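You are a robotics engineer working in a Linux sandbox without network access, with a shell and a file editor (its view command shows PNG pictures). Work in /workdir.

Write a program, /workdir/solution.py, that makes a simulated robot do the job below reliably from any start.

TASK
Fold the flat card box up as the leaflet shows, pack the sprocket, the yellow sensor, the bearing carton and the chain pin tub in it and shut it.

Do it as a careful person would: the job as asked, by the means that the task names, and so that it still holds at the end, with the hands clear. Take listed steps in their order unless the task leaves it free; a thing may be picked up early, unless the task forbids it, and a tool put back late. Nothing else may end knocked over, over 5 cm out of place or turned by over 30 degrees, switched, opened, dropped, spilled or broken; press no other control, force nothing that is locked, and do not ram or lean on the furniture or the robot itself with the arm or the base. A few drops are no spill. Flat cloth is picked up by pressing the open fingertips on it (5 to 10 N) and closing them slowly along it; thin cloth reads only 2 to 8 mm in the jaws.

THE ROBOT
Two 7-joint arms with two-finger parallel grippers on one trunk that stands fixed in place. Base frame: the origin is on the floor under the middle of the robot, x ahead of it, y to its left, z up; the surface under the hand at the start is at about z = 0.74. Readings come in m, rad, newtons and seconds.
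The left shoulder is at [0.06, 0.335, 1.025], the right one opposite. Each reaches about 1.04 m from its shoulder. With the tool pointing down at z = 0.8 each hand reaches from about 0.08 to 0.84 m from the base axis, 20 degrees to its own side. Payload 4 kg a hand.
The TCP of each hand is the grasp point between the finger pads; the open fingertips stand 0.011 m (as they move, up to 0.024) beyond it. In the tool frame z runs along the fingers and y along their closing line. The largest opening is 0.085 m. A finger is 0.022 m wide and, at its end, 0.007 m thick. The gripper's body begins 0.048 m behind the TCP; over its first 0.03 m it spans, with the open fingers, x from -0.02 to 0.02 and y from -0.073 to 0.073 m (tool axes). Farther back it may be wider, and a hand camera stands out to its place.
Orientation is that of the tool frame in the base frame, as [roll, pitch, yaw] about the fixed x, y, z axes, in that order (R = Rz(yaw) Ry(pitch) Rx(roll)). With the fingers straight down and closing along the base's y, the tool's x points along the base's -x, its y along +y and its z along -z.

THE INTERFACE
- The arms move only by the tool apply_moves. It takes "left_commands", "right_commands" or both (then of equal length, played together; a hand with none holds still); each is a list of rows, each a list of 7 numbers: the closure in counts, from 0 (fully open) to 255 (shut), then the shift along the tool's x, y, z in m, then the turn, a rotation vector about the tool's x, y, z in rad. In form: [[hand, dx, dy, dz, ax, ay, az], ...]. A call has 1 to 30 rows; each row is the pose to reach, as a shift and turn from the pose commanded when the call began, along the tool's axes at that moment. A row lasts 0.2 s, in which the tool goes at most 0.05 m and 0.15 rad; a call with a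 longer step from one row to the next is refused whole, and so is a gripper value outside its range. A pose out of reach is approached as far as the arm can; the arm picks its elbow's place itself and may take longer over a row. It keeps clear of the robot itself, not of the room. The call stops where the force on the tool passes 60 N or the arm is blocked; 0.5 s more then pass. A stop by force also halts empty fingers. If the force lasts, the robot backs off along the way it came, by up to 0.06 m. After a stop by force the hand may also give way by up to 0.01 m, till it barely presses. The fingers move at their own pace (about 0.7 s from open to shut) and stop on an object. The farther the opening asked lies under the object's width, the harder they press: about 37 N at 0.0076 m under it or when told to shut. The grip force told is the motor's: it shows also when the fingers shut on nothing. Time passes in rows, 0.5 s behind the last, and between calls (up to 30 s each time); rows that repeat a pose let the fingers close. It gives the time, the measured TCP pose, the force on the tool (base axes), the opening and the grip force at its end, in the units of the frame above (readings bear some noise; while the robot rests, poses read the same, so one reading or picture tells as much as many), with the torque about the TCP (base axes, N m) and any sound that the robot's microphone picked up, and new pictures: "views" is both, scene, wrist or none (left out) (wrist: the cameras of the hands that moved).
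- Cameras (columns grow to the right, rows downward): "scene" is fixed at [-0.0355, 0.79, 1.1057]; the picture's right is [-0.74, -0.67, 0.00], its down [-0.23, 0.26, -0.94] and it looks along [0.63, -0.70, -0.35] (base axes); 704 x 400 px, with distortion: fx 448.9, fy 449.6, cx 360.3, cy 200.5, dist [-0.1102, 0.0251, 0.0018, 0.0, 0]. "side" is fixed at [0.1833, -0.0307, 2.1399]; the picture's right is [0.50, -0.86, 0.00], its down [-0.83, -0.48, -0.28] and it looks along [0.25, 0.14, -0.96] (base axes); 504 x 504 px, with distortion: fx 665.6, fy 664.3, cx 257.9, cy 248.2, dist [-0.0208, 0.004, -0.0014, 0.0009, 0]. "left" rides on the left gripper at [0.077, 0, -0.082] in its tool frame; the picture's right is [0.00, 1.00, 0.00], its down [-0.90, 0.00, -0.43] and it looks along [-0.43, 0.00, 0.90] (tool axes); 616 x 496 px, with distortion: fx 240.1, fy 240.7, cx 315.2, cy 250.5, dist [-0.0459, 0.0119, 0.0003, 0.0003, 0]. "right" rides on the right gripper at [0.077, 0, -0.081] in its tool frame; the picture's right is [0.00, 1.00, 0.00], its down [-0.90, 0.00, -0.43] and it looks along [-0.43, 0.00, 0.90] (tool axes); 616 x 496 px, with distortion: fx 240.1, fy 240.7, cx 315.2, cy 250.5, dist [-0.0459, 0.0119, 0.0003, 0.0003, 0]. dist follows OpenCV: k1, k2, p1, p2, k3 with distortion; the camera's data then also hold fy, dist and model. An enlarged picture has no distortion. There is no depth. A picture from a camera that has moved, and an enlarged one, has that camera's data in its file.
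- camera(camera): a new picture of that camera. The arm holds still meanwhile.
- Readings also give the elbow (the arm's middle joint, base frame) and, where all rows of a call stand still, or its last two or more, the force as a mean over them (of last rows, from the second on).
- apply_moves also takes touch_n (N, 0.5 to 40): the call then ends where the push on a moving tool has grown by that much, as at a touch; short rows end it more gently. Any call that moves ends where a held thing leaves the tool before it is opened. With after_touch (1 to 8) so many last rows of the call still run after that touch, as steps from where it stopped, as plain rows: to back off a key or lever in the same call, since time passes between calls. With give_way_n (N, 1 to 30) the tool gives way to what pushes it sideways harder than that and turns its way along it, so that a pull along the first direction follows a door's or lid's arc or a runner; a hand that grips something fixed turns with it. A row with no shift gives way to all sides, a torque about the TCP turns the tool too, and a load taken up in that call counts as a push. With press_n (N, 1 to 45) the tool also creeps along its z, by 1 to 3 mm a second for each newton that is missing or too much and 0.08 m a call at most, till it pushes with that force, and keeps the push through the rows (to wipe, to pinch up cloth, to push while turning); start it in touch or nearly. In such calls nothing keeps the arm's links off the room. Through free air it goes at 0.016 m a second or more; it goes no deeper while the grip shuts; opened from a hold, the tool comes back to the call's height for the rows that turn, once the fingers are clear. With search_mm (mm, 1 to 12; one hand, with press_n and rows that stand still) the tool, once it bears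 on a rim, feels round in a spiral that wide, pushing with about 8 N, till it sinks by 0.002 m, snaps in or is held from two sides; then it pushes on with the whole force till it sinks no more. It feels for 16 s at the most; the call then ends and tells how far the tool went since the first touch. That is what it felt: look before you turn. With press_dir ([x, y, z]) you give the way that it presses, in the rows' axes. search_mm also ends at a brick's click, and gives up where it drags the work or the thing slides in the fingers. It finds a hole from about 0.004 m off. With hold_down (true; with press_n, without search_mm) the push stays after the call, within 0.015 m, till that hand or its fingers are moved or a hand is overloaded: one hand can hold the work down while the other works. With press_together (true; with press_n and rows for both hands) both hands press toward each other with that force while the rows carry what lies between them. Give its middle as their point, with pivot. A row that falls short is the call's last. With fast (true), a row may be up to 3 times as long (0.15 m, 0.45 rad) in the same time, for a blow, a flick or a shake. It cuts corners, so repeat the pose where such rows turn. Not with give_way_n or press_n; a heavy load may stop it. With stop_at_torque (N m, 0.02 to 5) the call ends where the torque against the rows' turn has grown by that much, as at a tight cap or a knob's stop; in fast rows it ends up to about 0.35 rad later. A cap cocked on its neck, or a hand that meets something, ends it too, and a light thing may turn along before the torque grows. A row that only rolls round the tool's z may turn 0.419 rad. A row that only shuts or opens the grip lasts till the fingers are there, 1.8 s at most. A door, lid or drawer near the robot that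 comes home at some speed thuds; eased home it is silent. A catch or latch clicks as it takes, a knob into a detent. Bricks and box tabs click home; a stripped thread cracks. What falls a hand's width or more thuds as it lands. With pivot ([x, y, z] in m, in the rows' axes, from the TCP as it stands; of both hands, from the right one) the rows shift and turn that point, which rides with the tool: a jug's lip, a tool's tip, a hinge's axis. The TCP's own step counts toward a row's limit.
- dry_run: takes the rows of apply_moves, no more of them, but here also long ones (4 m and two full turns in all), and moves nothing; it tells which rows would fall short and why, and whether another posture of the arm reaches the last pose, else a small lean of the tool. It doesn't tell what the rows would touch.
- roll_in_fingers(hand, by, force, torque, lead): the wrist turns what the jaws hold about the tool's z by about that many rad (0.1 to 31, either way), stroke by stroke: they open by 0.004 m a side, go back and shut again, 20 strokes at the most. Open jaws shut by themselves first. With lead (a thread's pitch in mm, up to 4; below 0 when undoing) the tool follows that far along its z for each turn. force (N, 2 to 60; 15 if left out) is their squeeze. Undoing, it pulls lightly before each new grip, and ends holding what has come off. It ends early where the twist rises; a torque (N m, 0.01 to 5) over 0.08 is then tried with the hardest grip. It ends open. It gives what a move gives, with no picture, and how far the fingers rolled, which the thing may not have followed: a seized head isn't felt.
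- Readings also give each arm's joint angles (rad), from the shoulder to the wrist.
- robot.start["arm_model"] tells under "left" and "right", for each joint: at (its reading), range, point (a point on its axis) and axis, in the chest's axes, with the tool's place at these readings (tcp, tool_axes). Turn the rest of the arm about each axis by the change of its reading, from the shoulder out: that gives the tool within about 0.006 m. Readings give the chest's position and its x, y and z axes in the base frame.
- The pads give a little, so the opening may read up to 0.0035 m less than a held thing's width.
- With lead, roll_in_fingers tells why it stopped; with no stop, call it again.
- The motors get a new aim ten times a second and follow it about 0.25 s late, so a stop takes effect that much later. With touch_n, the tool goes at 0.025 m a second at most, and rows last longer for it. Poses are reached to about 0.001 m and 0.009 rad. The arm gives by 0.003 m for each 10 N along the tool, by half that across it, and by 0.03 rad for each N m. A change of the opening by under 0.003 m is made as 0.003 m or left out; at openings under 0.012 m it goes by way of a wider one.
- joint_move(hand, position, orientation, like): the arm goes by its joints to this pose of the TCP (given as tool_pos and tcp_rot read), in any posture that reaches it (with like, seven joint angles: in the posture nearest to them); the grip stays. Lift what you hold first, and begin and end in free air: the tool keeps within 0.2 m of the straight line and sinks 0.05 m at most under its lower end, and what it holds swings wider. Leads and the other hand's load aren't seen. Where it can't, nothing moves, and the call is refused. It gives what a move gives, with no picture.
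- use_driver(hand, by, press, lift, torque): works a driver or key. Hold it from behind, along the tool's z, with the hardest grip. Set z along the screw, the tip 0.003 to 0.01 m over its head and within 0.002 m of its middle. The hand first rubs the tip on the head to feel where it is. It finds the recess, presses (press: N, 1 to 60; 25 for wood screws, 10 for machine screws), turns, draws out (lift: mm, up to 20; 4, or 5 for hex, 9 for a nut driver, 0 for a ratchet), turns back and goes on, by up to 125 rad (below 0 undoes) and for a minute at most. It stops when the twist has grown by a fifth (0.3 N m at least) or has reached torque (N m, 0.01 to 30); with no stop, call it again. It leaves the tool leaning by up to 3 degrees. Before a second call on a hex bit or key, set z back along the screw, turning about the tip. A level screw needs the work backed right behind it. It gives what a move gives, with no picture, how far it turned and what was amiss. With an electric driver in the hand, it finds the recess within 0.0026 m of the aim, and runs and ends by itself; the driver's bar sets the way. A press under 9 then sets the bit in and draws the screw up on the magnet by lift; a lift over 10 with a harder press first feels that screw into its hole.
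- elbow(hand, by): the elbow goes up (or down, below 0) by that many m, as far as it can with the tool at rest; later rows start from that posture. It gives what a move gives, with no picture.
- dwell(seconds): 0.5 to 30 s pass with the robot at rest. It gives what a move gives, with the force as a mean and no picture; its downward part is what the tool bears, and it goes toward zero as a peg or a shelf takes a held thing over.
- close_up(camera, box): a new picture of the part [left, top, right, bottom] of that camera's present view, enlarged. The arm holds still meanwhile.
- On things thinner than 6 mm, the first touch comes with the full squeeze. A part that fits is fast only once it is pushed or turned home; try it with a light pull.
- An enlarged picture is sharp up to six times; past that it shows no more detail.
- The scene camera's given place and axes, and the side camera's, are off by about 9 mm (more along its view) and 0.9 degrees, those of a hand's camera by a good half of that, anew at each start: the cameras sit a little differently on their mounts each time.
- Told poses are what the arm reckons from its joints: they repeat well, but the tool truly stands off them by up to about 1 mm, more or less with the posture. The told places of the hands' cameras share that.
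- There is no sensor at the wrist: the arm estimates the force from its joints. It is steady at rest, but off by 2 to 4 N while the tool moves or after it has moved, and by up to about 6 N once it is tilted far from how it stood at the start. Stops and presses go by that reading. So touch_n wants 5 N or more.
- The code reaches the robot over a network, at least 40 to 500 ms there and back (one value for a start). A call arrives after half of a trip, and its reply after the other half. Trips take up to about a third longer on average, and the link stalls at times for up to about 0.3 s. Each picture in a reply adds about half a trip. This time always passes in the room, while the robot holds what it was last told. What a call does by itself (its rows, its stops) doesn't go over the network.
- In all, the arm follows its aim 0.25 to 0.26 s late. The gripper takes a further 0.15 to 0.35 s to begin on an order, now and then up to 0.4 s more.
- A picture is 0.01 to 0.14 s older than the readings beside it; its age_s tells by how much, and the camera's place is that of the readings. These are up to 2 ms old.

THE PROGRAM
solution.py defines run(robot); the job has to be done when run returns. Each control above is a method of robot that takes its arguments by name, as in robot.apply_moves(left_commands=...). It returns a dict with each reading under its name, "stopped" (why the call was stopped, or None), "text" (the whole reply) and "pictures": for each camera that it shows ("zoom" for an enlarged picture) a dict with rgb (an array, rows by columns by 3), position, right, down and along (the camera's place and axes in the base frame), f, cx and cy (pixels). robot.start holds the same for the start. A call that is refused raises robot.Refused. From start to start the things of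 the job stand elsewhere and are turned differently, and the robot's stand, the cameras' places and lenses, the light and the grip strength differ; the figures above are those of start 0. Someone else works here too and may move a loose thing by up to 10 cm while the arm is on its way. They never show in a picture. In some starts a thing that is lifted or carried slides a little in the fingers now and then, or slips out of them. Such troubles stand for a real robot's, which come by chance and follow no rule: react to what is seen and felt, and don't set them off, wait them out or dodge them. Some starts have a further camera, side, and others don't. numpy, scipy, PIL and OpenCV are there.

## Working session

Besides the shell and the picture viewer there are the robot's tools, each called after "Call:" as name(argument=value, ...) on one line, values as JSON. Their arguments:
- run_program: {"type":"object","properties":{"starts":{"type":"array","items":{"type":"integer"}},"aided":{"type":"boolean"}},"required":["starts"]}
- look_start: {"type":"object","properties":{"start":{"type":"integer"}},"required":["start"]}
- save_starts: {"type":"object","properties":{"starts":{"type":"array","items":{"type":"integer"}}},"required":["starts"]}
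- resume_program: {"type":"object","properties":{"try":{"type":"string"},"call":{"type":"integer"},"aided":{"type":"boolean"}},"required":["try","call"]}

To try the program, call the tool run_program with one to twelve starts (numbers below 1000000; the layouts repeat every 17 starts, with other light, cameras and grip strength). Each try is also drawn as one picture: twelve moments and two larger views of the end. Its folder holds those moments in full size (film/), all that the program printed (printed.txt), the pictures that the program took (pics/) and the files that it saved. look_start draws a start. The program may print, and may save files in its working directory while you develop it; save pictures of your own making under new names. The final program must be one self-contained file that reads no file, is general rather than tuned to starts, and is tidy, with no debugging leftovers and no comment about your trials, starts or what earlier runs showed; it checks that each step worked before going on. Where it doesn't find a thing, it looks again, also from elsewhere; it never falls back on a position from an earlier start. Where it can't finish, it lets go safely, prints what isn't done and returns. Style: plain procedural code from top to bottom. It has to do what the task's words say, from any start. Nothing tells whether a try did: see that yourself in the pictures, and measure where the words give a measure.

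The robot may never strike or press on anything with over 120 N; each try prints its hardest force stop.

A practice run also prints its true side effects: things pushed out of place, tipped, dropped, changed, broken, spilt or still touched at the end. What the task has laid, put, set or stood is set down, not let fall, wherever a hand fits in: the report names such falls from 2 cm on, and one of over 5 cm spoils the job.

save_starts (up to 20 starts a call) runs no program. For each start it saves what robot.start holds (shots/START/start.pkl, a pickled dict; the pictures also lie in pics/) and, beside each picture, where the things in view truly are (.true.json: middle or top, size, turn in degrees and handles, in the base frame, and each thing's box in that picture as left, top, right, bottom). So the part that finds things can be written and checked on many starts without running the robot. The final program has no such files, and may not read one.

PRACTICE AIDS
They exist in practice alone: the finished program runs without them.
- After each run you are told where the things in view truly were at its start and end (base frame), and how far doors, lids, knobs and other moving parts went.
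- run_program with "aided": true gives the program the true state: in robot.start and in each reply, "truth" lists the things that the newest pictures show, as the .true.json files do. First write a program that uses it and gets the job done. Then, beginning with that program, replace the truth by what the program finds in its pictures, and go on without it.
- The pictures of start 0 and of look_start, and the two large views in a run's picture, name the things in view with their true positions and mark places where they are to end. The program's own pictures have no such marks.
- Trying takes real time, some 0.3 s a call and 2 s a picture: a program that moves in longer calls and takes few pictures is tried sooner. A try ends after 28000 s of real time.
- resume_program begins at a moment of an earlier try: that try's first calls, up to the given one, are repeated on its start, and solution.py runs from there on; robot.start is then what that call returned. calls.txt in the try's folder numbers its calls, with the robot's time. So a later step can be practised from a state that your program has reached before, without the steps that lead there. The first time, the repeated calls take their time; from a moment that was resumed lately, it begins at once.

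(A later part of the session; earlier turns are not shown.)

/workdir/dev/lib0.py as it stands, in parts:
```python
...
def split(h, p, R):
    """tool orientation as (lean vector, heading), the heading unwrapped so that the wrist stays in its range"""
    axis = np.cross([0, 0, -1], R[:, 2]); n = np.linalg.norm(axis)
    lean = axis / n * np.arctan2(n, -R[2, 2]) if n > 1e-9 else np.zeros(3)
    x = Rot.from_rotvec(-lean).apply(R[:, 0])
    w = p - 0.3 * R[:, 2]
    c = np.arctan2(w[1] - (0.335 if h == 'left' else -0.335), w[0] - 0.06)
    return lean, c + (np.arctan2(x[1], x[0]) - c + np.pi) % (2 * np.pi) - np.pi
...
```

Call:
run_program(starts=[315,316,317,318,319,320,321,322])

```text
start 315: the program ran to its end; ended at 914 s after 388 calls; force stops 0; side effects: none; picture: runs/094_start315/film.png
truly, at the start (base frame, m): flat card box middle [0.483, 0.163, 0.741], turned 24.0 degrees; sprocket middle [0.518, -0.147, 0.752], turned 112.0 degrees; flat card box inside top [0.482, 0.165, 0.743], turned 24.0 degrees; yellow sensor middle [0.571, -0.069, 0.75], turned -80.0 degrees; bearing carton middle [0.48, -0.268, 0.75], turned 56.0 degrees; chain pin tub middle [0.654, -0.276, 0.753], turned -14.0 degrees; flat card box left side middle [0.377, 0.117, 0.741], turned to 0.0 degrees (shut 90.0, open 0.0); flat card box front wall middle [0.529, 0.057, 0.741], turned to -0.0 degrees (shut 90.0, open 0.0); flat card box left front ear middle [0.424, 0.009, 0.741], turned to -0.0 degrees (shut 90.0, open 0.0); flat card box wall top middle [0.54, 0.032, 0.741], turned to -0.0 degrees (shut 90.0, open 0.0); flat card box back wall middle [0.436, 0.269, 0.741], turned to -0.0 degrees (shut 90.0, open 0.0); flat card box left back ear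 middle [0.331, 0.222, 0.741], turned to 0.0 degrees (shut 90.0, open 0.0); flat card box inner wall middle [0.551, 0.008, 0.741], turned to 0.0 degrees (shut 90.0, open 0.0); flat card box right side middle [0.589, 0.21, 0.741], turned to 0.0 degrees (shut 90.0, open 0.0); flat card box right front ear middle [0.636, 0.102, 0.741], turned to -0.0 degrees (shut 90.0, open 0.0); flat card box right back ear middle [0.542, 0.315, 0.741], turned to 0.0 degrees (shut 90.0, open 0.0)
truly, at the end (base frame, m): flat card box middle [0.503, 0.139, 0.741], turned -1.0 degrees; sprocket middle [0.46, 0.176, 0.755], turned 156.0 degrees; flat card box inside top [0.503, 0.141, 0.743], turned -1.0 degrees; yellow sensor middle [0.547, 0.178, 0.753], turned -91.0 degrees; bearing carton middle [0.467, 0.105, 0.753], turned 179.0 degrees; chain pin tub middle [0.542, 0.105, 0.756], turned 30.0 degrees; flat card box left back ear middle [0.439, 0.228, 0.766], turned to 89.4 degrees (shut 90.0, open 0.0); flat card box back wall middle [0.504, 0.232, 0.766], turned to 87.4 degrees (shut 90.0, open 0.0); flat card box wall top middle [0.501, 0.05, 0.789], turned to 91.7 degrees (shut 90.0, open 0.0); flat card box left front ear middle [0.439, 0.051, 0.766], turned to 89.6 degrees (shut 90.0, open 0.0); flat card box right back ear middle [0.568, 0.227, 0.766], turned to 89.4 degrees (shut 90.0, open 0.0); flat card box front wall middle [0.501, 0.047, 0.766], turned to 89.4 degrees (shut 90.0, open 0.0); flat card box inner wall middle [0.502, 0.054, 0.766], turned to 87.5 degrees (shut 90.0, open 0.0); flat card box lid flap middle [0.502, 0.059, 0.769], turned to 86.9 degrees (shut 90.0, open 0.0); flat card box left lid wing middle [0.415, 0.144, 0.771], turned to 89.5 degrees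 (shut 90.0, open 0.0); flat card box lid middle [0.503, 0.146, 0.789], turned to 92.7 degrees (shut 90.0, open 0.0)
truly, parts that move: flat card box left side turns from 90 (shut) to 0 (open) degrees: 0 at the start, 0 to 149.7 on the way, 89.5 at the end; flat card box front wall turns from 90 (shut) to 0 (open) degrees: -0 at the start, -0.1 to 90.5 on the way, 89.4 at the end; flat card box left front ear turns from 90 (shut) to 0 (open) degrees: -0 at the start, -41.2 to 159.7 on the way, 89.6 at the end; flat card box wall top turns from 90 (shut) to 0 (open) degrees: -0 at the start, -0.2 to 94.9 on the way, 91.7 at the end; flat card box back wall turns from 90 (shut) to 0 (open) degrees: -0 at the start, -1.9 to 87.4 on the way, 87.4 at the end; flat card box left back ear turns from 90 (shut) to 0 (open) degrees: 0 at the start, -41.1 to 157.8 on the way, 89.4 at the end; flat card box inner wall turns from 90 (shut) to 0 (open) degrees: 0 at the start, -0.5 to 119.5 on the way, 87.5 at the end; flat card box right side turns from 90 (shut) to 0 (open) degrees: 0 at the start, 0 to 143.4 on the way, 89.4 at the end
The box is folded, packed and shut.

start 316: the program ran to its end; ended at 966 s after 407 calls; force stops 0; side effects: none; picture: runs/094_start316/film.png
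truly, at the start (base frame, m): flat card box middle [0.475, 0.281, 0.741], turned -2.0 degrees; sprocket middle [0.355, -0.136, 0.752], turned -35.0 degrees; flat card box inside top [0.475, 0.283, 0.743], turned -2.0 degrees; yellow sensor middle [0.632, -0.096, 0.75], turned -29.0 degrees; bearing carton middle [0.469, -0.126, 0.75], turned -145.0 degrees; chain pin tub middle [0.491, 0.012, 0.753], turned 6.0 degrees; flat card box back wall middle [0.48, 0.397, 0.741], turned to -0.0 degrees (shut 90.0, open 0.0); flat card box left side middle [0.359, 0.286, 0.741], turned to 0.0 degrees (shut 90.0, open 0.0); flat card box left back ear middle [0.364, 0.401, 0.741], turned to 0.0 degrees (shut 90.0, open 0.0); flat card box right side middle [0.59, 0.276, 0.741], turned to 0.0 degrees (shut 90.0, open 0.0); flat card box front wall middle [0.47, 0.165, 0.741], turned to -0.0 degrees (shut 90.0, open 0.0); flat card box right back ear middle [0.595, 0.391, 0.741], turned to 0.0 degrees (shut 90.0, open 0.0); flat card box left front ear middle [0.354, 0.168, 0.741], turned to -0.0 degrees (shut 90.0, open 0.0); flat card box lid middle [0.484, 0.507, 0.741], turned to 0.0 degrees (shut 90.0, open 0.0); flat card box wall top middle [0.469, 0.138, 0.741], turned to -0.0 degrees (shut 90.0, open 0.0); flat card box left lid wing middle [0.379, 0.515, 0.741], turned to 0.0 degrees (shut 90.0, open 0.0)
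truly, at the end (base frame, m): flat card box middle [0.5, 0.143, 0.741], turned 0.0 degrees; sprocket middle [0.454, 0.176, 0.755], turned 9.0 degrees; flat card box inside top [0.5, 0.145, 0.743], turned 0.0 degrees; yellow sensor middle [0.543, 0.183, 0.753], turned -90.0 degrees; bearing carton middle [0.463, 0.108, 0.753], turned -92.0 degrees; chain pin tub middle [0.54, 0.111, 0.756], turned 49.0 degrees; flat card box left back ear middle [0.435, 0.232, 0.766], turned to 89.4 degrees (shut 90.0, open 0.0); flat card box back wall middle [0.5, 0.236, 0.766], turned to 87.4 degrees (shut 90.0, open 0.0); flat card box right back ear middle [0.565, 0.232, 0.766], turned to 89.4 degrees (shut 90.0, open 0.0); flat card box wall top middle [0.499, 0.055, 0.789], turned to 91.5 degrees (shut 90.0, open 0.0); flat card box left front ear middle [0.437, 0.055, 0.766], turned to 89.6 degrees (shut 90.0, open 0.0); flat card box front wall middle [0.499, 0.052, 0.766], turned to 89.4 degrees (shut 90.0, open 0.0); flat card box inner wall middle [0.499, 0.059, 0.766], turned to 87.7 degrees (shut 90.0, open 0.0); flat card box lid flap middle [0.499, 0.063, 0.77], turned to 86.9 degrees (shut 90.0, open 0.0); flat card box lid middle [0.5, 0.151, 0.789], turned to 92.7 degrees (shut 90.0, open 0.0); flat card box left lid wing middle [0.412, 0.148, 0.771], turned to 89.5 degrees (shut 90.0, open 0.0)
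truly, parts that move: flat card box back wall turns from 90 (shut) to 0 (open) degrees: -0 at the start, -1.6 to 87.4 on the way, 87.4 at the end; flat card box left side turns from 90 (shut) to 0 (open) degrees: 0 at the start, 0 to 143.4 on the way, 89.3 at the end; flat card box left back ear turns from 90 (shut) to 0 (open) degrees: 0 at the start, -20.6 to 157.5 on the way, 89.4 at the end; flat card box right side turns from 90 (shut) to 0 (open) degrees: 0 at the start, 0 to 143.8 on the way, 89.3 at the end; flat card box front wall turns from 90 (shut) to 0 (open) degrees: -0 at the start, -0.1 to 90.5 on the way, 89.4 at the end; flat card box right back ear turns from 90 (shut) to 0 (open) degrees: 0 at the start, -21.6 to 157.5 on the way, 89.4 at the end; flat card box left front ear turns from 90 (shut) to 0 (open) degrees: -0 at the start, -20.6 to 158.9 on the way, 89.6 at the end; flat card box lid turns from 90 (shut) to 0 (open) degrees: 0 at the start, -2.6 to 92.7 on the way, 92.7 at the end
The box is folded, packed and shut.

start 317: the program ran to its end; ended at 952 s after 406 calls; force stops 0; side effects: none; picture: runs/094_start317/film.png
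truly, at the start (base frame, m): flat card box middle [0.431, 0.281, 0.741], turned 33.0 degrees; sprocket middle [0.405, -0.089, 0.752], turned -109.0 degrees; flat card box inside top [0.43, 0.283, 0.743], turned 33.0 degrees; yellow sensor middle [0.514, -0.02, 0.75], turned -124.0 degrees; bearing carton middle [0.278, 0.029, 0.75], turned 169.0 degrees; chain pin tub middle [0.267, -0.25, 0.753], turned 43.0 degrees; flat card box right side middle [0.528, 0.345, 0.741], turned to 0.0 degrees (shut 90.0, open 0.0); flat card box back wall middle [0.368, 0.378, 0.741], turned to -0.0 degrees (shut 90.0, open 0.0); flat card box right back ear middle [0.465, 0.441, 0.741], turned to 0.0 degrees (shut 90.0, open 0.0); flat card box front wall middle [0.494, 0.184, 0.741], turned to -0.0 degrees (shut 90.0, open 0.0); flat card box left side middle [0.334, 0.218, 0.741], turned to 0.0 degrees (shut 90.0, open 0.0); flat card box right front ear middle [0.592, 0.246, 0.741], turned to -0.0 degrees (shut 90.0, open 0.0); flat card box wall top middle [0.509, 0.162, 0.741], turned to -0.0 degrees (shut 90.0, open 0.0); flat card box left back ear middle [0.271, 0.315, 0.741], turned to 0.0 degrees (shut 90.0, open 0.0); leaflet middle [0.734, 0.327, 0.873], turned -92.0 degrees; flat card box inner wall middle [0.524, 0.139, 0.741], turned to 0.0 degrees (shut 90.0, open 0.0)
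truly, at the end (base frame, m): flat card box middle [0.473, 0.178, 0.741], turned 1.0 degrees; sprocket middle [0.431, 0.214, 0.755], turned -60.0 degrees; flat card box inside top [0.473, 0.18, 0.743], turned 1.0 degrees; yellow sensor middle [0.513, 0.22, 0.753], turned -89.0 degrees; bearing carton middle [0.437, 0.143, 0.753], turned -90.0 degrees; chain pin tub middle [0.513, 0.145, 0.756], turned 74.0 degrees; flat card box left back ear middle [0.407, 0.266, 0.766], turned to 89.4 degrees (shut 90.0, open 0.0); flat card box back wall middle [0.471, 0.271, 0.766], turned to 87.3 degrees (shut 90.0, open 0.0); flat card box right back ear middle [0.536, 0.268, 0.766], turned to 89.4 degrees (shut 90.0, open 0.0); flat card box lid middle [0.473, 0.186, 0.79], turned to 92.4 degrees (shut 90.0, open 0.0); flat card box left lid wing middle [0.386, 0.181, 0.771], turned to 89.8 degrees (shut 90.0, open 0.0); flat card box left side middle [0.381, 0.177, 0.766], turned to 89.2 degrees (shut 90.0, open 0.0); leaflet middle [0.734, 0.327, 0.873], turned -92.0 degrees; flat card box wall top middle [0.474, 0.09, 0.79], turned to 88.5 degrees (shut 90.0, open 0.0); flat card box right lid wing middle [0.56, 0.184, 0.771], turned to 90.5 degrees (shut 90.0, open 0.0); flat card box left front ear middle [0.412, 0.089, 0.766], turned to 89.6 degrees (shut 90.0, open 0.0)
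truly, parts that move: flat card box right side turns from 90 (shut) to 0 (open) degrees: 0 at the start, 0 to 140.4 on the way, 89.2 at the end; flat card box back wall turns from 90 (shut) to 0 (open) degrees: -0 at the start, -1.5 to 87.3 on the way, 87.3 at the end; flat card box right back ear turns from 90 (shut) to 0 (open) degrees: 0 at the start, -12.2 to 156.9 on the way, 89.4 at the end; flat card box front wall turns from 90 (shut) to 0 (open) degrees: -0 at the start, -0.1 to 90.6 on the way, 89.4 at the end; flat card box left side turns from 90 (shut) to 0 (open) degrees: 0 at the start, -0.1 to 146.5 on the way, 89.2 at the end; flat card box right front ear turns from 90 (shut) to 0 (open) degrees: -0 at the start, -12.2 to 159.3 on the way, 89.6 at the end; flat card box wall top turns from 90 (shut) to 0 (open) degrees: -0 at the start, -0.2 to 90.5 on the way, 88.5 at the end; flat card box left back ear turns from 90 (shut) to 0 (open) degrees: 0 at the start, -27.9 to 156.8 on the way, 89.4 at the end
The box is folded, packed and shut.

start 318: the program ran to its end; ended at 958 s after 421 calls; force stops 0; side effects: none; picture: runs/094_start318/film.png
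truly, at the start (base frame, m): flat card box middle [0.586, 0.368, 0.741], turned -31.0 degrees; sprocket middle [0.463, 0.122, 0.752], turned -173.0 degrees; flat card box inside top [0.587, 0.369, 0.743], turned -31.0 degrees; yellow sensor middle [0.497, -0.22, 0.75], turned -152.0 degrees; bearing carton middle [0.522, 0.033, 0.75], turned -41.0 degrees; chain pin tub middle [0.601, -0.07, 0.753], turned 93.0 degrees; flat card box left side middle [0.487, 0.427, 0.741], turned to 0.0 degrees (shut 90.0, open 0.0); flat card box back wall middle [0.645, 0.467, 0.741], turned to -0.0 degrees (shut 90.0, open 0.0); flat card box left back ear middle [0.546, 0.526, 0.741], turned to 0.0 degrees (shut 90.0, open 0.0); flat card box front wall middle [0.527, 0.269, 0.741], turned to -0.0 degrees (shut 90.0, open 0.0); flat card box right side middle [0.685, 0.309, 0.741], turned to 0.0 degrees (shut 90.0, open 0.0); flat card box left front ear middle [0.427, 0.326, 0.741], turned to -0.0 degrees (shut 90.0, open 0.0); flat card box right back ear middle [0.744, 0.408, 0.741], turned to 0.0 degrees (shut 90.0, open 0.0); flat card box wall top middle [0.513, 0.245, 0.741], turned to -0.0 degrees (shut 90.0, open 0.0); flat card box lid middle [0.702, 0.562, 0.741], turned to 0.0 degrees (shut 90.0, open 0.0); flat card box left lid wing middle [0.613, 0.619, 0.741], turned to 0.0 degrees (shut 90.0, open 0.0)
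truly, at the end (base frame, m): flat card box middle [0.538, 0.086, 0.741], turned 0.0 degrees; sprocket middle [0.497, 0.124, 0.755], turned -128.0 degrees; flat card box inside top [0.538, 0.088, 0.743], turned 0.0 degrees; yellow sensor middle [0.582, 0.127, 0.753], turned -90.0 degrees; chain pin tub middle [0.579, 0.055, 0.756], turned 137.0 degrees; flat card box left front ear middle [0.475, -0.002, 0.766], turned to 89.6 degrees (shut 90.0, open 0.0); flat card box wall top middle [0.538, -0.003, 0.789], turned to 92.3 degrees (shut 90.0, open 0.0); flat card box front wall middle [0.538, -0.006, 0.766], turned to 89.4 degrees (shut 90.0, open 0.0); flat card box inner wall middle [0.538, 0.001, 0.766], turned to 86.9 degrees (shut 90.0, open 0.0); flat card box lid flap middle [0.538, 0.006, 0.767], turned to 86.3 degrees (shut 90.0, open 0.0); flat card box left back ear middle [0.474, 0.175, 0.766], turned to 89.4 degrees (shut 90.0, open 0.0); flat card box right front ear middle [0.6, -0.003, 0.766], turned to 89.6 degrees (shut 90.0, open 0.0); flat card box back wall middle [0.539, 0.179, 0.766], turned to 87.4 degrees (shut 90.0, open 0.0); flat card box left side middle [0.446, 0.086, 0.766], turned to 89.4 degrees (shut 90.0, open 0.0); flat card box left lid wing middle [0.451, 0.09, 0.769], turned to 89.7 degrees (shut 90.0, open 0.0); flat card box lid middle [0.538, 0.093, 0.788], turned to 93.4 degrees (shut 90.0, open 0.0)
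truly, parts that move: flat card box left side turns from 90 (shut) to 0 (open) degrees: 0 at the start, 0 to 143.8 on the way, 89.4 at the end; flat card box back wall turns from 90 (shut) to 0 (open) degrees: -0 at the start, -1.9 to 87.4 on the way, 87.4 at the end; flat card box left back ear turns from 90 (shut) to 0 (open) degrees: 0 at the start, -21.5 to 158.1 on the way, 89.4 at the end; flat card box front wall turns from 90 (shut) to 0 (open) degrees: -0 at the start, -0.1 to 91 on the way, 89.4 at the end; flat card box right side turns from 90 (shut) to 0 (open) degrees: 0 at the start, 0 to 143.4 on the way, 89.4 at the end; flat card box left front ear turns from 90 (shut) to 0 (open) degrees: -0 at the start, -21.6 to 159.4 on the way, 89.6 at the end; flat card box right back ear turns from 90 (shut) to 0 (open) degrees: 0 at the start, -20.4 to 156.5 on the way, 89.4 at the end; flat card box wall top turns from 90 (shut) to 0 (open) degrees: -0 at the start, -0.1 to 97.3 on the way, 92.3 at the end
The box is folded, packed and shut.

start 319: the program ran to its end; ended at 923 s after 397 calls; force stops 0; side effects: none; picture: runs/094_start319/film.png
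truly, at the start (base frame, m): flat card box middle [0.46, 0.235, 0.741], turned -4.0 degrees; sprocket middle [0.399, -0.169, 0.752], turned -112.0 degrees; flat card box inside top [0.461, 0.237, 0.743], turned -4.0 degrees; yellow sensor middle [0.651, -0.044, 0.75], turned -26.0 degrees; bearing carton middle [0.624, -0.243, 0.75], turned 24.0 degrees; chain pin tub middle [0.623, -0.128, 0.753], turned -158.0 degrees; flat card box right side middle [0.576, 0.228, 0.741], turned to 0.0 degrees (shut 90.0, open 0.0); flat card box right back ear middle [0.583, 0.343, 0.741], turned to 0.0 degrees (shut 90.0, open 0.0); flat card box back wall middle [0.468, 0.351, 0.741], turned to -0.0 degrees (shut 90.0, open 0.0); flat card box front wall middle [0.453, 0.12, 0.741], turned to -0.0 degrees (shut 90.0, open 0.0); flat card box right front ear middle [0.568, 0.111, 0.741], turned to -0.0 degrees (shut 90.0, open 0.0); flat card box left side middle [0.345, 0.243, 0.741], turned to 0.0 degrees (shut 90.0, open 0.0); flat card box left back ear middle [0.352, 0.358, 0.741], turned to 0.0 degrees (shut 90.0, open 0.0); flat card box lid middle [0.475, 0.461, 0.741], turned to 0.0 degrees (shut 90.0, open 0.0); flat card box right lid wing middle [0.58, 0.458, 0.741], turned to 0.0 degrees (shut 90.0, open 0.0); flat card box wall top middle [0.451, 0.093, 0.741], turned to -0.0 degrees (shut 90.0, open 0.0)
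truly, at the end (base frame, m): flat card box middle [0.501, 0.142, 0.741], turned 0.0 degrees; sprocket middle [0.461, 0.179, 0.755], turned -65.0 degrees; flat card box inside top [0.501, 0.144, 0.743], turned 0.0 degrees; yellow sensor middle [0.542, 0.182, 0.753], turned -91.0 degrees; bearing carton middle [0.465, 0.104, 0.753], turned 89.0 degrees; chain pin tub middle [0.54, 0.108, 0.756], turned -118.0 degrees; flat card box left back ear middle [0.437, 0.231, 0.766], turned to 89.4 degrees (shut 90.0, open 0.0); flat card box back wall middle [0.501, 0.235, 0.766], turned to 87.4 degrees (shut 90.0, open 0.0); flat card box right back ear middle [0.566, 0.23, 0.766], turned to 89.4 degrees (shut 90.0, open 0.0); flat card box wall top middle [0.5, 0.053, 0.789], turned to 92.9 degrees (shut 90.0, open 0.0); flat card box left front ear middle [0.437, 0.054, 0.766], turned to 89.6 degrees (shut 90.0, open 0.0); flat card box front wall middle [0.5, 0.05, 0.766], turned to 89.4 degrees (shut 90.0, open 0.0); flat card box inner wall middle [0.5, 0.057, 0.766], turned to 86.3 degrees (shut 90.0, open 0.0); flat card box lid flap middle [0.5, 0.062, 0.768], turned to 86.6 degrees (shut 90.0, open 0.0); flat card box lid middle [0.501, 0.149, 0.789], turned to 93.1 degrees (shut 90.0, open 0.0); flat card box left lid wing middle [0.414, 0.147, 0.77], turned to 89.8 degrees (shut 90.0, open 0.0)
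truly, parts that move: flat card box right side turns from 90 (shut) to 0 (open) degrees: 0 at the start, 0 to 143.2 on the way, 89.5 at the end; flat card box right back ear turns from 90 (shut) to 0 (open) degrees: 0 at the start, -20 to 156.5 on the way, 89.4 at the end; flat card box back wall turns from 90 (shut) to 0 (open) degrees: -0 at the start, -1.9 to 87.4 on the way, 87.4 at the end; flat card box front wall turns from 90 (shut) to 0 (open) degrees: -0 at the start, -0.1 to 90.5 on the way, 89.4 at the end; flat card box right front ear turns from 90 (shut) to 0 (open) degrees: -0 at the start, -20 to 159.4 on the way, 89.6 at the end; flat card box left side turns from 90 (shut) to 0 (open) degrees: 0 at the start, 0 to 144.1 on the way, 89.5 at the end; flat card box left back ear turns from 90 (shut) to 0 (open) degrees: 0 at the start, -22.4 to 157.9 on the way, 89.4 at the end; flat card box lid turns from 90 (shut) to 0 (open) degrees: 0 at the start, -1.1 to 93.1 on the way, 93.1 at the end
The box is folded, packed and shut.

start 320: the program ran to its end; ended at 892 s after 355 calls; force stops 0; side effects: none; picture: runs/094_start320/film.png
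truly, at the start (base frame, m): flat card box middle [0.411, 0.2, 0.741], turned 4.0 degrees; sprocket middle [0.308, -0.051, 0.752], turned 47.0 degrees; flat card box inside top [0.411, 0.202, 0.743], turned 4.0 degrees; yellow sensor middle [0.362, -0.174, 0.75], turned -94.0 degrees; bearing carton middle [0.497, -0.209, 0.75], turned -131.0 degrees; chain pin tub middle [0.416, -0.085, 0.753], turned -90.0 degrees; flat card box right back ear middle [0.518, 0.323, 0.741], turned to 0.0 degrees (shut 90.0, open 0.0); flat card box back wall middle [0.403, 0.316, 0.741], turned to -0.0 degrees (shut 90.0, open 0.0); flat card box right side middle [0.526, 0.208, 0.741], turned to 0.0 degrees (shut 90.0, open 0.0); flat card box right lid wing middle [0.5, 0.437, 0.741], turned to 0.0 degrees (shut 90.0, open 0.0); flat card box lid middle [0.395, 0.426, 0.741], turned to 0.0 degrees (shut 90.0, open 0.0); leaflet middle [0.734, 0.201, 0.873], turned -89.0 degrees; flat card box left back ear middle [0.288, 0.307, 0.741], turned to 0.0 degrees (shut 90.0, open 0.0); flat card box right front ear middle [0.534, 0.091, 0.741], turned to -0.0 degrees (shut 90.0, open 0.0); flat card box left side middle [0.295, 0.192, 0.741], turned to 0.0 degrees (shut 90.0, open 0.0); flat card box front wall middle [0.419, 0.085, 0.741], turned to -0.0 degrees (shut 90.0, open 0.0)
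truly, at the end (base frame, m): flat card box middle [0.464, 0.179, 0.741], turned 0.0 degrees; sprocket middle [0.422, 0.215, 0.755], turned 95.0 degrees; flat card box inside top [0.464, 0.181, 0.743], turned 0.0 degrees; yellow sensor middle [0.509, 0.218, 0.753], turned -90.0 degrees; bearing carton middle [0.428, 0.143, 0.753], turned 0.0 degrees; chain pin tub middle [0.505, 0.146, 0.756], turned -41.0 degrees; flat card box left back ear middle [0.4, 0.268, 0.766], turned to 89.4 degrees (shut 90.0, open 0.0); flat card box back wall middle [0.464, 0.272, 0.766], turned to 87.4 degrees (shut 90.0, open 0.0); flat card box right back ear middle [0.529, 0.268, 0.766], turned to 89.4 degrees (shut 90.0, open 0.0); flat card box lid middle [0.464, 0.186, 0.789], turned to 93.0 degrees (shut 90.0, open 0.0); flat card box left lid wing middle [0.377, 0.183, 0.77], turned to 89.8 degrees (shut 90.0, open 0.0); flat card box left side middle [0.372, 0.179, 0.766], turned to 89.5 degrees (shut 90.0, open 0.0); flat card box wall top middle [0.464, 0.091, 0.789], turned to 92.4 degrees (shut 90.0, open 0.0); flat card box right lid wing middle [0.551, 0.183, 0.77], turned to 91.9 degrees (shut 90.0, open 0.0); flat card box left front ear middle [0.402, 0.091, 0.766], turned to 89.6 degrees (shut 90.0, open 0.0); flat card box right side middle [0.556, 0.179, 0.766], turned to 89.5 degrees (shut 90.0, open 0.0)
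truly, parts that move: flat card box right back ear turns from 90 (shut) to 0 (open) degrees: 0 at the start, -11.5 to 156.8 on the way, 89.4 at the end; flat card box back wall turns from 90 (shut) to 0 (open) degrees: -0 at the start, -1.7 to 87.4 on the way, 87.4 at the end; flat card box right side turns from 90 (shut) to 0 (open) degrees: 0 at the start, 0 to 140.1 on the way, 89.5 at the end; flat card box right lid wing turns from 90 (shut) to 0 (open) degrees: 0 at the start, 0 to 154.5 on the way, 91.9 at the end; flat card box lid turns from 90 (shut) to 0 (open) degrees: 0 at the start, -1.5 to 93 on the way, 93 at the end; flat card box left back ear turns from 90 (shut) to 0 (open) degrees: 0 at the start, -25 to 157.9 on the way, 89.4 at the end; flat card box right front ear turns from 90 (shut) to 0 (open) degrees: -0 at the start, -11.5 to 159.1 on the way, 89.6 at the end; flat card box left side turns from 90 (shut) to 0 (open) degrees: 0 at the start, 0 to 145.1 on the way, 89.5 at the end
The box is folded, packed and shut.

start 321: the program ran to its end; ended at 878 s after 396 calls; force stops 0; side effects: none; picture: runs/094_start321/film.png
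truly, at the start (base frame, m): flat card box middle [0.351, 0.165, 0.741], turned 3.0 degrees; sprocket middle [0.266, -0.117, 0.752], turned -80.0 degrees; flat card box inside top [0.351, 0.167, 0.743], turned 3.0 degrees; yellow sensor middle [0.45, -0.118, 0.75], turned -150.0 degrees; bearing carton middle [0.372, -0.198, 0.75], turned 81.0 degrees; chain pin tub middle [0.527, -0.126, 0.753], turned 157.0 degrees; flat card box right side middle [0.467, 0.172, 0.741], turned to 0.0 degrees (shut 90.0, open 0.0); flat card box right front ear middle [0.473, 0.055, 0.741], turned to -0.0 degrees (shut 90.0, open 0.0); flat card box front wall middle [0.358, 0.05, 0.741], turned to -0.0 degrees (shut 90.0, open 0.0); flat card box wall top middle [0.359, 0.022, 0.741], turned to -0.0 degrees (shut 90.0, open 0.0); flat card box right back ear middle [0.46, 0.287, 0.741], turned to 0.0 degrees (shut 90.0, open 0.0); flat card box inner wall middle [0.361, -0.004, 0.741], turned to 0.0 degrees (shut 90.0, open 0.0); flat card box back wall middle [0.345, 0.281, 0.741], turned to -0.0 degrees (shut 90.0, open 0.0); flat card box left side middle [0.236, 0.159, 0.741], turned to 0.0 degrees (shut 90.0, open 0.0); flat card box left front ear middle [0.243, 0.042, 0.741], turned to -0.0 degrees (shut 90.0, open 0.0); flat card box left back ear middle [0.23, 0.274, 0.741], turned to 0.0 degrees (shut 90.0, open 0.0)
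truly, at the end (base frame, m): flat card box middle [0.479, 0.118, 0.741], turned 0.0 degrees; sprocket middle [0.436, 0.155, 0.755], turned -31.0 degrees; flat card box inside top [0.479, 0.12, 0.743], turned 0.0 degrees; yellow sensor middle [0.524, 0.16, 0.753], turned -90.0 degrees; bearing carton middle [0.442, 0.084, 0.753], turned -180.0 degrees; chain pin tub middle [0.52, 0.088, 0.756], turned -155.0 degrees; flat card box wall top middle [0.479, 0.029, 0.789], turned to 92.2 degrees (shut 90.0, open 0.0); flat card box left back ear middle [0.414, 0.206, 0.766], turned to 89.4 degrees (shut 90.0, open 0.0); flat card box left front ear middle [0.416, 0.029, 0.766], turned to 89.6 degrees (shut 90.0, open 0.0); flat card box back wall middle [0.479, 0.211, 0.766], turned to 87.4 degrees (shut 90.0, open 0.0); flat card box front wall middle [0.479, 0.026, 0.766], turned to 89.4 degrees (shut 90.0, open 0.0); flat card box inner wall middle [0.479, 0.033, 0.766], turned to 86.9 degrees (shut 90.0, open 0.0); flat card box lid flap middle [0.479, 0.038, 0.769], turned to 86.8 degrees (shut 90.0, open 0.0); flat card box right back ear middle [0.543, 0.206, 0.766], turned to 89.4 degrees (shut 90.0, open 0.0); flat card box right front ear middle [0.541, 0.03, 0.766], turned to 89.6 degrees (shut 90.0, open 0.0); leaflet middle [0.738, 0.327, 0.873], turned -73.0 degrees
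truly, parts that move: flat card box right side turns from 90 (shut) to 0 (open) degrees: 0 at the start, 0 to 144 on the way, 89.4 at the end; flat card box right front ear turns from 90 (shut) to 0 (open) degrees: -0 at the start, -22.1 to 158 on the way, 89.6 at the end; flat card box front wall turns from 90 (shut) to 0 (open) degrees: -0 at the start, -0.1 to 90.5 on the way, 89.4 at the end; flat card box wall top turns from 90 (shut) to 0 (open) degrees: -0 at the start, -0.1 to 94 on the way, 92.2 at the end; flat card box right back ear turns from 90 (shut) to 0 (open) degrees: 0 at the start, -22 to 156 on the way, 89.4 at the end; flat card box inner wall turns from 90 (shut) to 0 (open) degrees: 0 at the start, -1.3 to 118.1 on the way, 86.9 at the end; flat card box back wall turns from 90 (shut) to 0 (open) degrees: -0 at the start, -1.9 to 87.4 on the way, 87.4 at the end; flat card box left side turns from 90 (shut) to 0 (open) degrees: 0 at the start, 0 to 144.5 on the way, 89.4 at the end
The box is folded, packed and shut.

start 322: the program ran to its end; ended at 998 s after 408 calls; force stops 0; side effects: none; picture: runs/094_start322/film.png
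truly, at the start (base frame, m): flat card box middle [0.459, 0.134, 0.741], turned -8.0 degrees; sprocket middle [0.437, -0.137, 0.752], turned -83.0 degrees; flat card box inside top [0.46, 0.135, 0.743], turned -8.0 degrees; yellow sensor middle [0.312, -0.345, 0.75], turned -57.0 degrees; bearing carton middle [0.416, -0.288, 0.75], turned -157.0 degrees; chain pin tub middle [0.472, -0.213, 0.753], turned -175.0 degrees; flat card box left front ear middle [0.329, 0.033, 0.741], turned to -0.0 degrees (shut 90.0, open 0.0); flat card box front wall middle [0.444, 0.019, 0.741], turned to -0.0 degrees (shut 90.0, open 0.0); flat card box wall top middle [0.44, -0.008, 0.741], turned to -0.0 degrees (shut 90.0, open 0.0); flat card box inner wall middle [0.436, -0.035, 0.741], turned to 0.0 degrees (shut 90.0, open 0.0); flat card box left side middle [0.345, 0.149, 0.741], turned to 0.0 degrees (shut 90.0, open 0.0); flat card box right front ear middle [0.558, 0.002, 0.741], turned to -0.0 degrees (shut 90.0, open 0.0); flat card box right side middle [0.574, 0.118, 0.741], turned to 0.0 degrees (shut 90.0, open 0.0); flat card box left back ear middle [0.361, 0.264, 0.741], turned to 0.0 degrees (shut 90.0, open 0.0); flat card box back wall middle [0.475, 0.248, 0.741], turned to -0.0 degrees (shut 90.0, open 0.0); flat card box right back ear middle [0.589, 0.232, 0.741], turned to 0.0 degrees (shut 90.0, open 0.0)
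truly, at the end (base frame, m): flat card box middle [0.486, 0.144, 0.741], turned -2.0 degrees; sprocket middle [0.446, 0.184, 0.755], turned -35.0 degrees; flat card box inside top [0.486, 0.146, 0.743], turned -2.0 degrees; yellow sensor middle [0.528, 0.185, 0.753], turned -92.0 degrees; bearing carton middle [0.448, 0.11, 0.753], turned -92.0 degrees; chain pin tub middle [0.526, 0.111, 0.756], turned -135.0 degrees; flat card box left back ear middle [0.424, 0.235, 0.766], turned to 89.4 degrees (shut 90.0, open 0.0); flat card box back wall middle [0.489, 0.237, 0.766], turned to 87.4 degrees (shut 90.0, open 0.0); flat card box right back ear middle [0.554, 0.231, 0.766], turned to 89.4 degrees (shut 90.0, open 0.0); flat card box wall top middle [0.483, 0.056, 0.79], turned to 89.7 degrees (shut 90.0, open 0.0); flat card box left front ear middle [0.421, 0.058, 0.766], turned to 89.6 degrees (shut 90.0, open 0.0); flat card box front wall middle [0.483, 0.053, 0.766], turned to 89.4 degrees (shut 90.0, open 0.0); flat card box inner wall middle [0.483, 0.06, 0.766], turned to 89.4 degrees (shut 90.0, open 0.0); flat card box lid flap middle [0.483, 0.064, 0.77], turned to 86.9 degrees (shut 90.0, open 0.0); flat card box lid middle [0.486, 0.151, 0.789], turned to 92.7 degrees (shut 90.0, open 0.0); flat card box left lid wing middle [0.399, 0.151, 0.771], turned to 89.6 degrees (shut 90.0, open 0.0)
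truly, parts that move: flat card box left front ear turns from 90 (shut) to 0 (open) degrees: -0 at the start, -27.9 to 159.3 on the way, 89.6 at the end; flat card box front wall turns from 90 (shut) to 0 (open) degrees: -0 at the start, -0.1 to 90.8 on the way, 89.4 at the end; flat card box wall top turns from 90 (shut) to 0 (open) degrees: -0 at the start, -0.2 to 95 on the way, 89.7 at the end; flat card box inner wall turns from 90 (shut) to 0 (open) degrees: 0 at the start, -0.4 to 119.4 on the way, 89.4 at the end; flat card box left side turns from 90 (shut) to 0 (open) degrees: 0 at the start, 0 to 146.4 on the way, 89.2 at the end; flat card box right front ear turns from 90 (shut) to 0 (open) degrees: -0 at the start, -19.9 to 158.8 on the way, 89.6 at the end; flat card box right side turns from 90 (shut) to 0 (open) degrees: 0 at the start, 0 to 143.2 on the way, 89.2 at the end; flat card box left back ear turns from 90 (shut) to 0 (open) degrees: 0 at the start, -27.9 to 157.4 on the way, 89.4 at the end
The box is folded, packed and shut.
```

View /workdir/runs/094_start318/film.png

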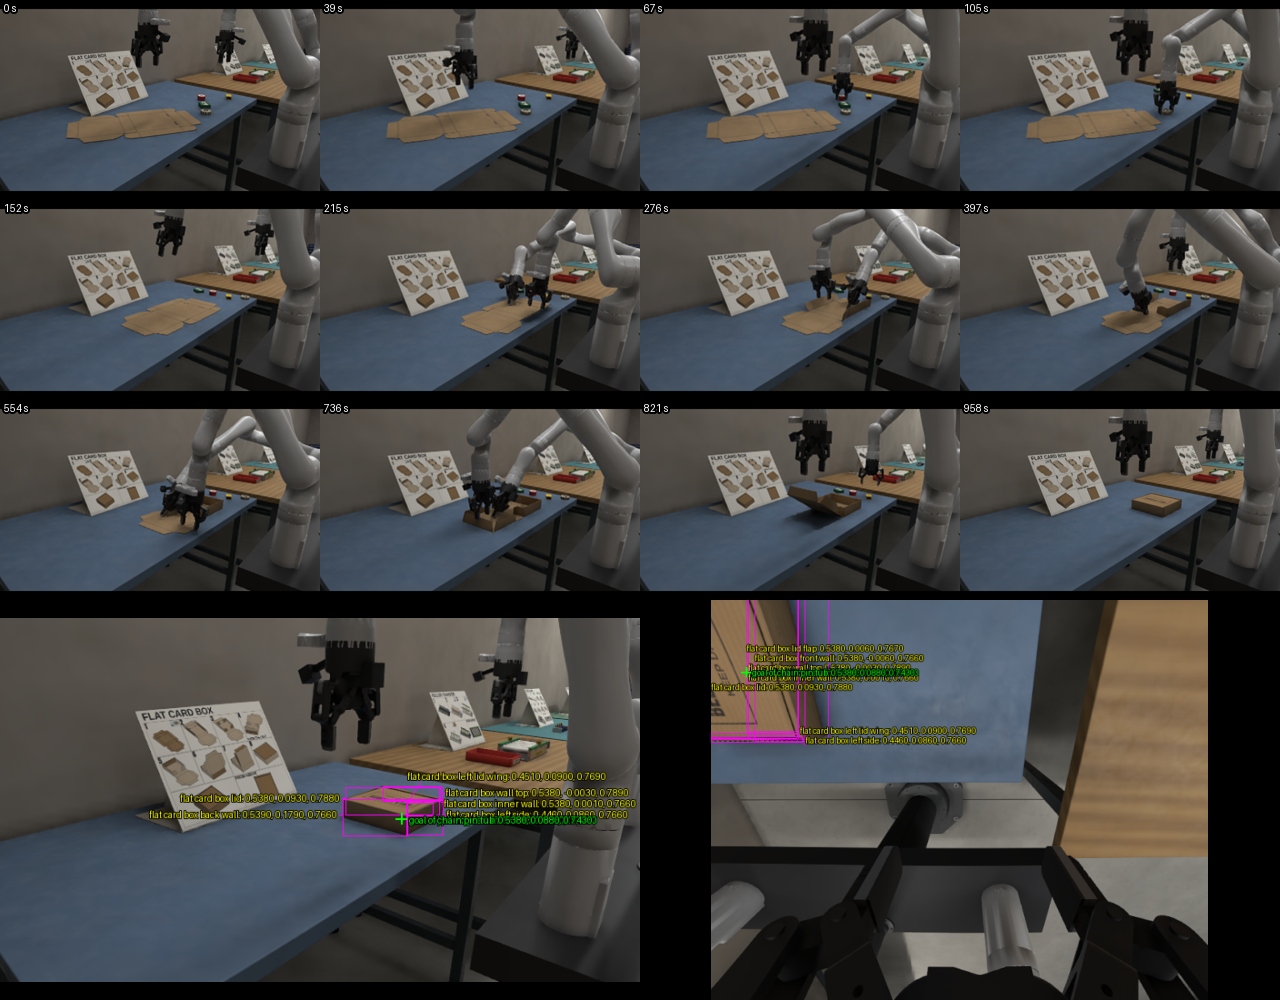

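```bash
cd /workdir && ls runs/094_start318/pics | grep png | tail -22 | tr '\n' ' '; head -5 runs/094_start318/calls.txt | cut -c1-200; cat mos | head -20
```

```text
341_left.png 348_left.png 356_left.png 364_left.png 371_left.png 379_left.png 388_left.png 393_right.png 395_right.png 405_right.png 407_right.png 410_right.png 420_right.png 422_right.png 424_right.png 436_right.png 438_right.png 440_right.png 450_right.png 452_right.png 454_right.png 472_left.png 1 8.8 s joint_move
2 16.5 s joint_move
3 19.1 s apply_moves
4 20.1 s apply_moves
5 22.5 s apply_moves
#!/usr/bin/env python3
import sys,glob,cv2,numpy as np
d=sorted(glob.glob('/workdir/runs/*'))[-1]
a=sys.argv[1:]
if a and '_start' in a[0]: d='/workdir/runs/'+a.pop(0)
fs=[glob.glob(f'{d}/pics/{int(n):03d}_*.png')[0] for n in a] if a else sorted(glob.glob(d+'/pics/*zoom.png'))
ims=[]
for f in fs:
    im=cv2.imread(f); k=600/im.shape[1]; im=cv2.resize(im,None,fx=k,fy=k,interpolation=cv2.INTER_AREA)
    cv2.putText(im,f.split('/')[-1][:-4],(4,16),0,0.55,(0,255,255),1); ims.append(im)
H=max(i.shape[0] for i in ims); ims=[cv2.copyMakeBorder(i,0,H-i.shape[0],0,0,0) for i in ims]
c=2 if len(ims)<=6 else 3
while len(ims)%c: ims.append(np.zeros_like(ims[0]))
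cv2.imwrite('/workdir/tmp/m.png',np.vstack([np.hstack(ims[i:i+c]) for i in range(0,len(ims),c)]))
```

```bash
cd /workdir && python3 - <<'E'
import glob,cv2,numpy as np
ims=[]
for d in sorted(glob.glob('runs/093_*')+glob.glob('runs/094_*')):
    f=sorted(glob.glob(d+'/pics/*_right.png'))[-1]
    im=cv2.imread(f)[40:330,150:470]
    im=cv2.resize(im,None,fx=0.72,fy=0.72,interpolation=cv2.INTER_AREA)
    cv2.putText(im,d[-3:],(4,16),0,0.55,(0,255,255),1); ims.append(im)
ims.append(np.zeros_like(ims[0]))
cv2.imwrite('tmp/m.png',np.vstack([np.hstack(ims[i:i+6]) for i in range(0,18,6)]))
E
```

```text
(no output)
```

View /workdir/tmp/m.png

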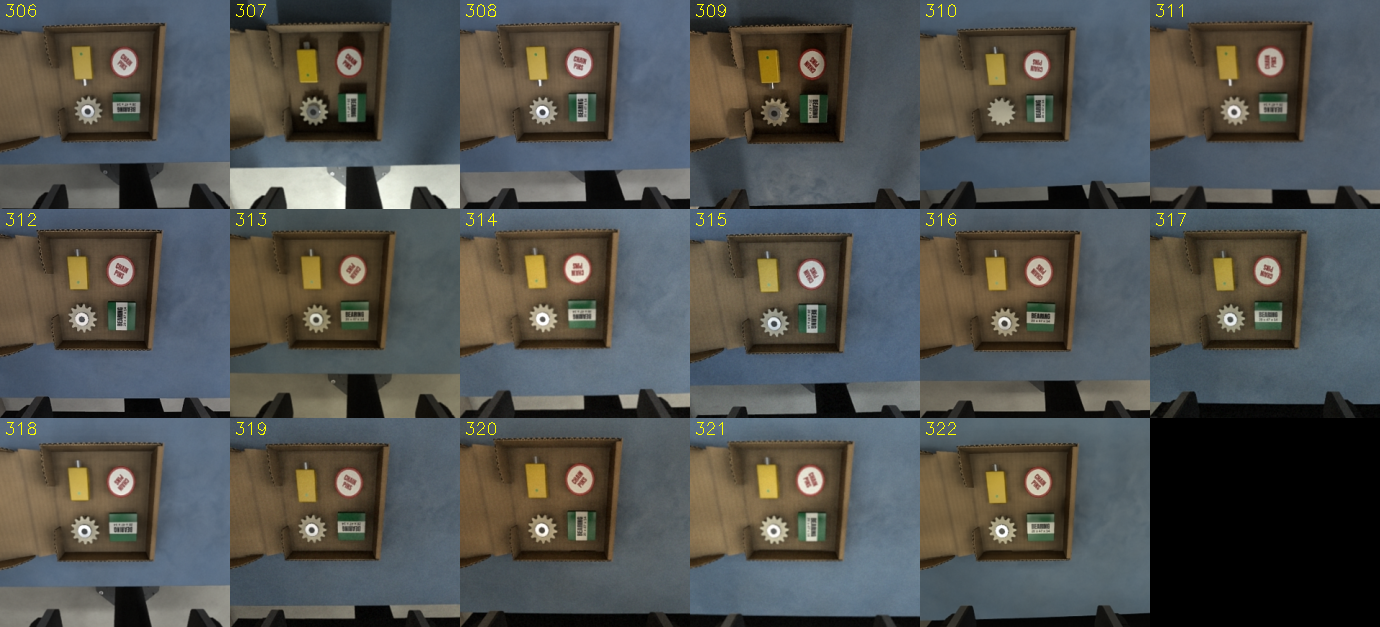

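```bash
cd /workdir && ls runs/093_start310/pics | grep png | tail -20 | tr '\n' ' '; echo; grep -v "apply_moves$\|camera$\|dwell$" runs/093_start310/calls.txt | tail; python3 - <<'E'
import glob,cv2,numpy as np
fs=sorted(glob.glob('runs/093_start310/pics/*_right.png'))[-18:]
ims=[]
for f in fs:
    im=cv2.imread(f)[0:400,60:560]
    im=cv2.resize(im,None,fx=0.48,fy=0.48,interpolation=cv2.INTER_AREA)
    cv2.putText(im,f.split('/')[-1][:3],(4,16),0,0.55,(0,255,255),1); ims.append(im)
cv2.imwrite('tmp/m.png',np.vstack([np.hstack(ims[i:i+6]) for i in range(0,18,6)]))
E
```

```text
310_right.png 312_right.png 323_right.png 325_right.png 327_right.png 329_right.png 339_right.png 341_right.png 344_right.png 346_right.png 356_right.png 358_right.png 360_right.png 371_right.png 373_right.png 375_right.png 386_right.png 388_right.png 390_right.png 408_left.png 
1 8.9 s joint_move
2 18.4 s joint_move
```

View /workdir/tmp/m.png

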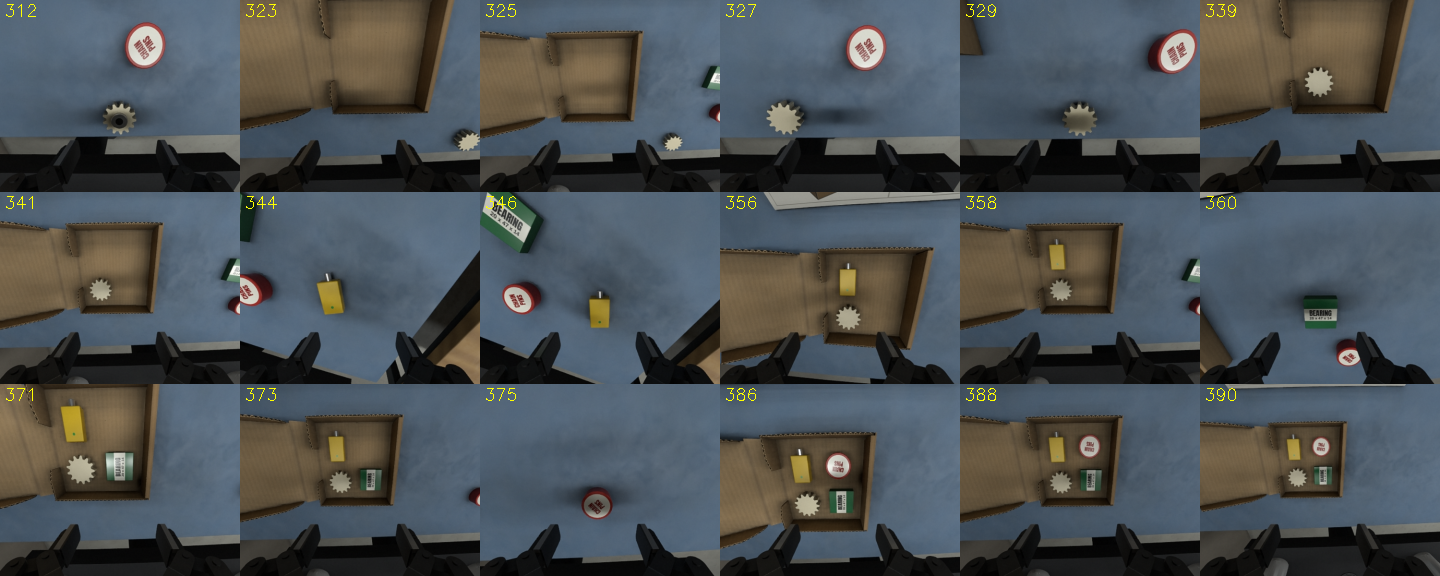

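```bash
cd /workdir && python3 - <<'E'
import glob
for d in sorted(glob.glob('runs/093_*')+glob.glob('runs/094_*')):
    fs=[f.split('/')[-1][:-4].split('_') for f in sorted(glob.glob(d+'/pics/*.png'))]
    fs=[(int(n),c) for n,c in fs if int(n)>0]
    lefts=[n for n,c in fs if c=='left']
    # packing phase
    k=max(range(1,len(lefts)),key=lambda i:(lefts[i]-lefts[i-1]) if lefts[i]>300 else 0)
    ns=[n for n,c in fs if lefts[k-1]<n<lefts[k]]
    gaps=[b-a for a,b in zip(ns,ns[1:])]
    pre=[n for n,c in fs if c=='right' and n<140]
    print(d[-3:],'carries',sum(g>=7 for g in gaps),gaps,'final looks',len(lefts)-k)
E
```

```text
306 carries 4 [3, 10, 2, 2, 11, 2, 2, 10, 2, 3, 10, 2, 2] final looks 1
307 carries 4 [2, 11, 2, 2, 10, 2, 2, 11, 2, 2, 10, 2, 3] final looks 1
308 carries 4 [2, 11, 2, 2, 11, 2, 2, 10, 2, 2, 11, 2, 2] final looks 1
309 carries 4 [2, 11, 2, 2, 11, 2, 2, 2, 6, 2, 2, 11, 2, 2, 10, 2, 2] final looks 1
310 carries 5 [2, 11, 2, 2, 2, 10, 2, 3, 2, 10, 2, 2, 11, 2, 2, 11, 2, 2] final looks 1
311 carries 4 [2, 10, 2, 2, 12, 2, 2, 11, 2, 2, 10, 2, 2] final looks 1
312 carries 4 [2, 11, 2, 2, 11, 2, 2, 11, 2, 2, 10, 2, 2] final looks 1
313 carries 5 [2, 10, 2, 2, 11, 2, 2, 12, 2, 2, 7, 2, 2, 11, 2, 2] final looks 1
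314 carries 4 [2, 10, 2, 3, 10, 2, 2, 11, 2, 2, 10, 2, 2] final looks 1
315 carries 4 [2, 10, 2, 2, 11, 2, 2, 11, 2, 3, 10, 2, 2] final looks 1
316 carries 4 [2, 10, 2, 3, 10, 2, 2, 11, 2, 2, 10, 2, 2] final looks 1
317 carries 4 [2, 11, 2, 2, 11, 2, 2, 10, 2, 3, 10, 2, 2] final looks 1
318 carries 4 [2, 10, 2, 3, 10, 2, 2, 12, 2, 2, 10, 2, 2] final looks 1
319 carries 5 [2, 2, 7, 2, 2, 10, 2, 3, 10, 2, 2, 11, 2, 2, 10, 2, 2] final looks 1
320 carries 4 [2, 10, 2, 3, 10, 2, 2, 12, 2, 2, 11, 2, 2] final looks 1
321 carries 5 [2, 11, 2, 2, 10, 2, 2, 10, 2, 2, 11, 2, 2, 11, 2, 2] final looks 1
322 carries 7 [2, 2, 9, 3, 2, 2, 10, 2, 2, 11, 2, 2, 9, 3, 2, 10, 2, 2, 10, 2, 2, 2, 10, 2, 2] final looks 1
```

```bash
cd /workdir && python3 - <<'E'
import glob,cv2,numpy as np
rows=[]
for s,sel in ((309,(6,12)),(313,(9,15)),(319,(1,7)),(321,(3,9)),(322,(1,7)),(322,(12,18)),(322,(19,25))):
    d=glob.glob(f'runs/09[34]_start{s}')[0]
    fs=[f.split('/')[-1][:-4].split('_') for f in sorted(glob.glob(d+'/pics/*.png'))]
    fs=[(int(n),c) for n,c in fs if int(n)>0]
    lefts=[n for n,c in fs if c=='left']
    ns=[n for n,c in fs if lefts[-2]<n<lefts[-1]]
    ims=[]
    for n in ns[sel[0]:sel[1]]:
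        im=cv2.imread(f'{d}/pics/{n:03d}_right.png')[20:380,60:600]
        im=cv2.resize(im,None,fx=0.42,fy=0.42,interpolation=cv2.INTER_AREA)
        cv2.putText(im,f'{s}:{n}',(4,16),0,0.5,(0,255,255),1); ims.append(im)
    rows.append(np.hstack(ims))
cv2.imwrite('tmp/m.png',np.vstack(rows))
E
```

```text
(no output)
```

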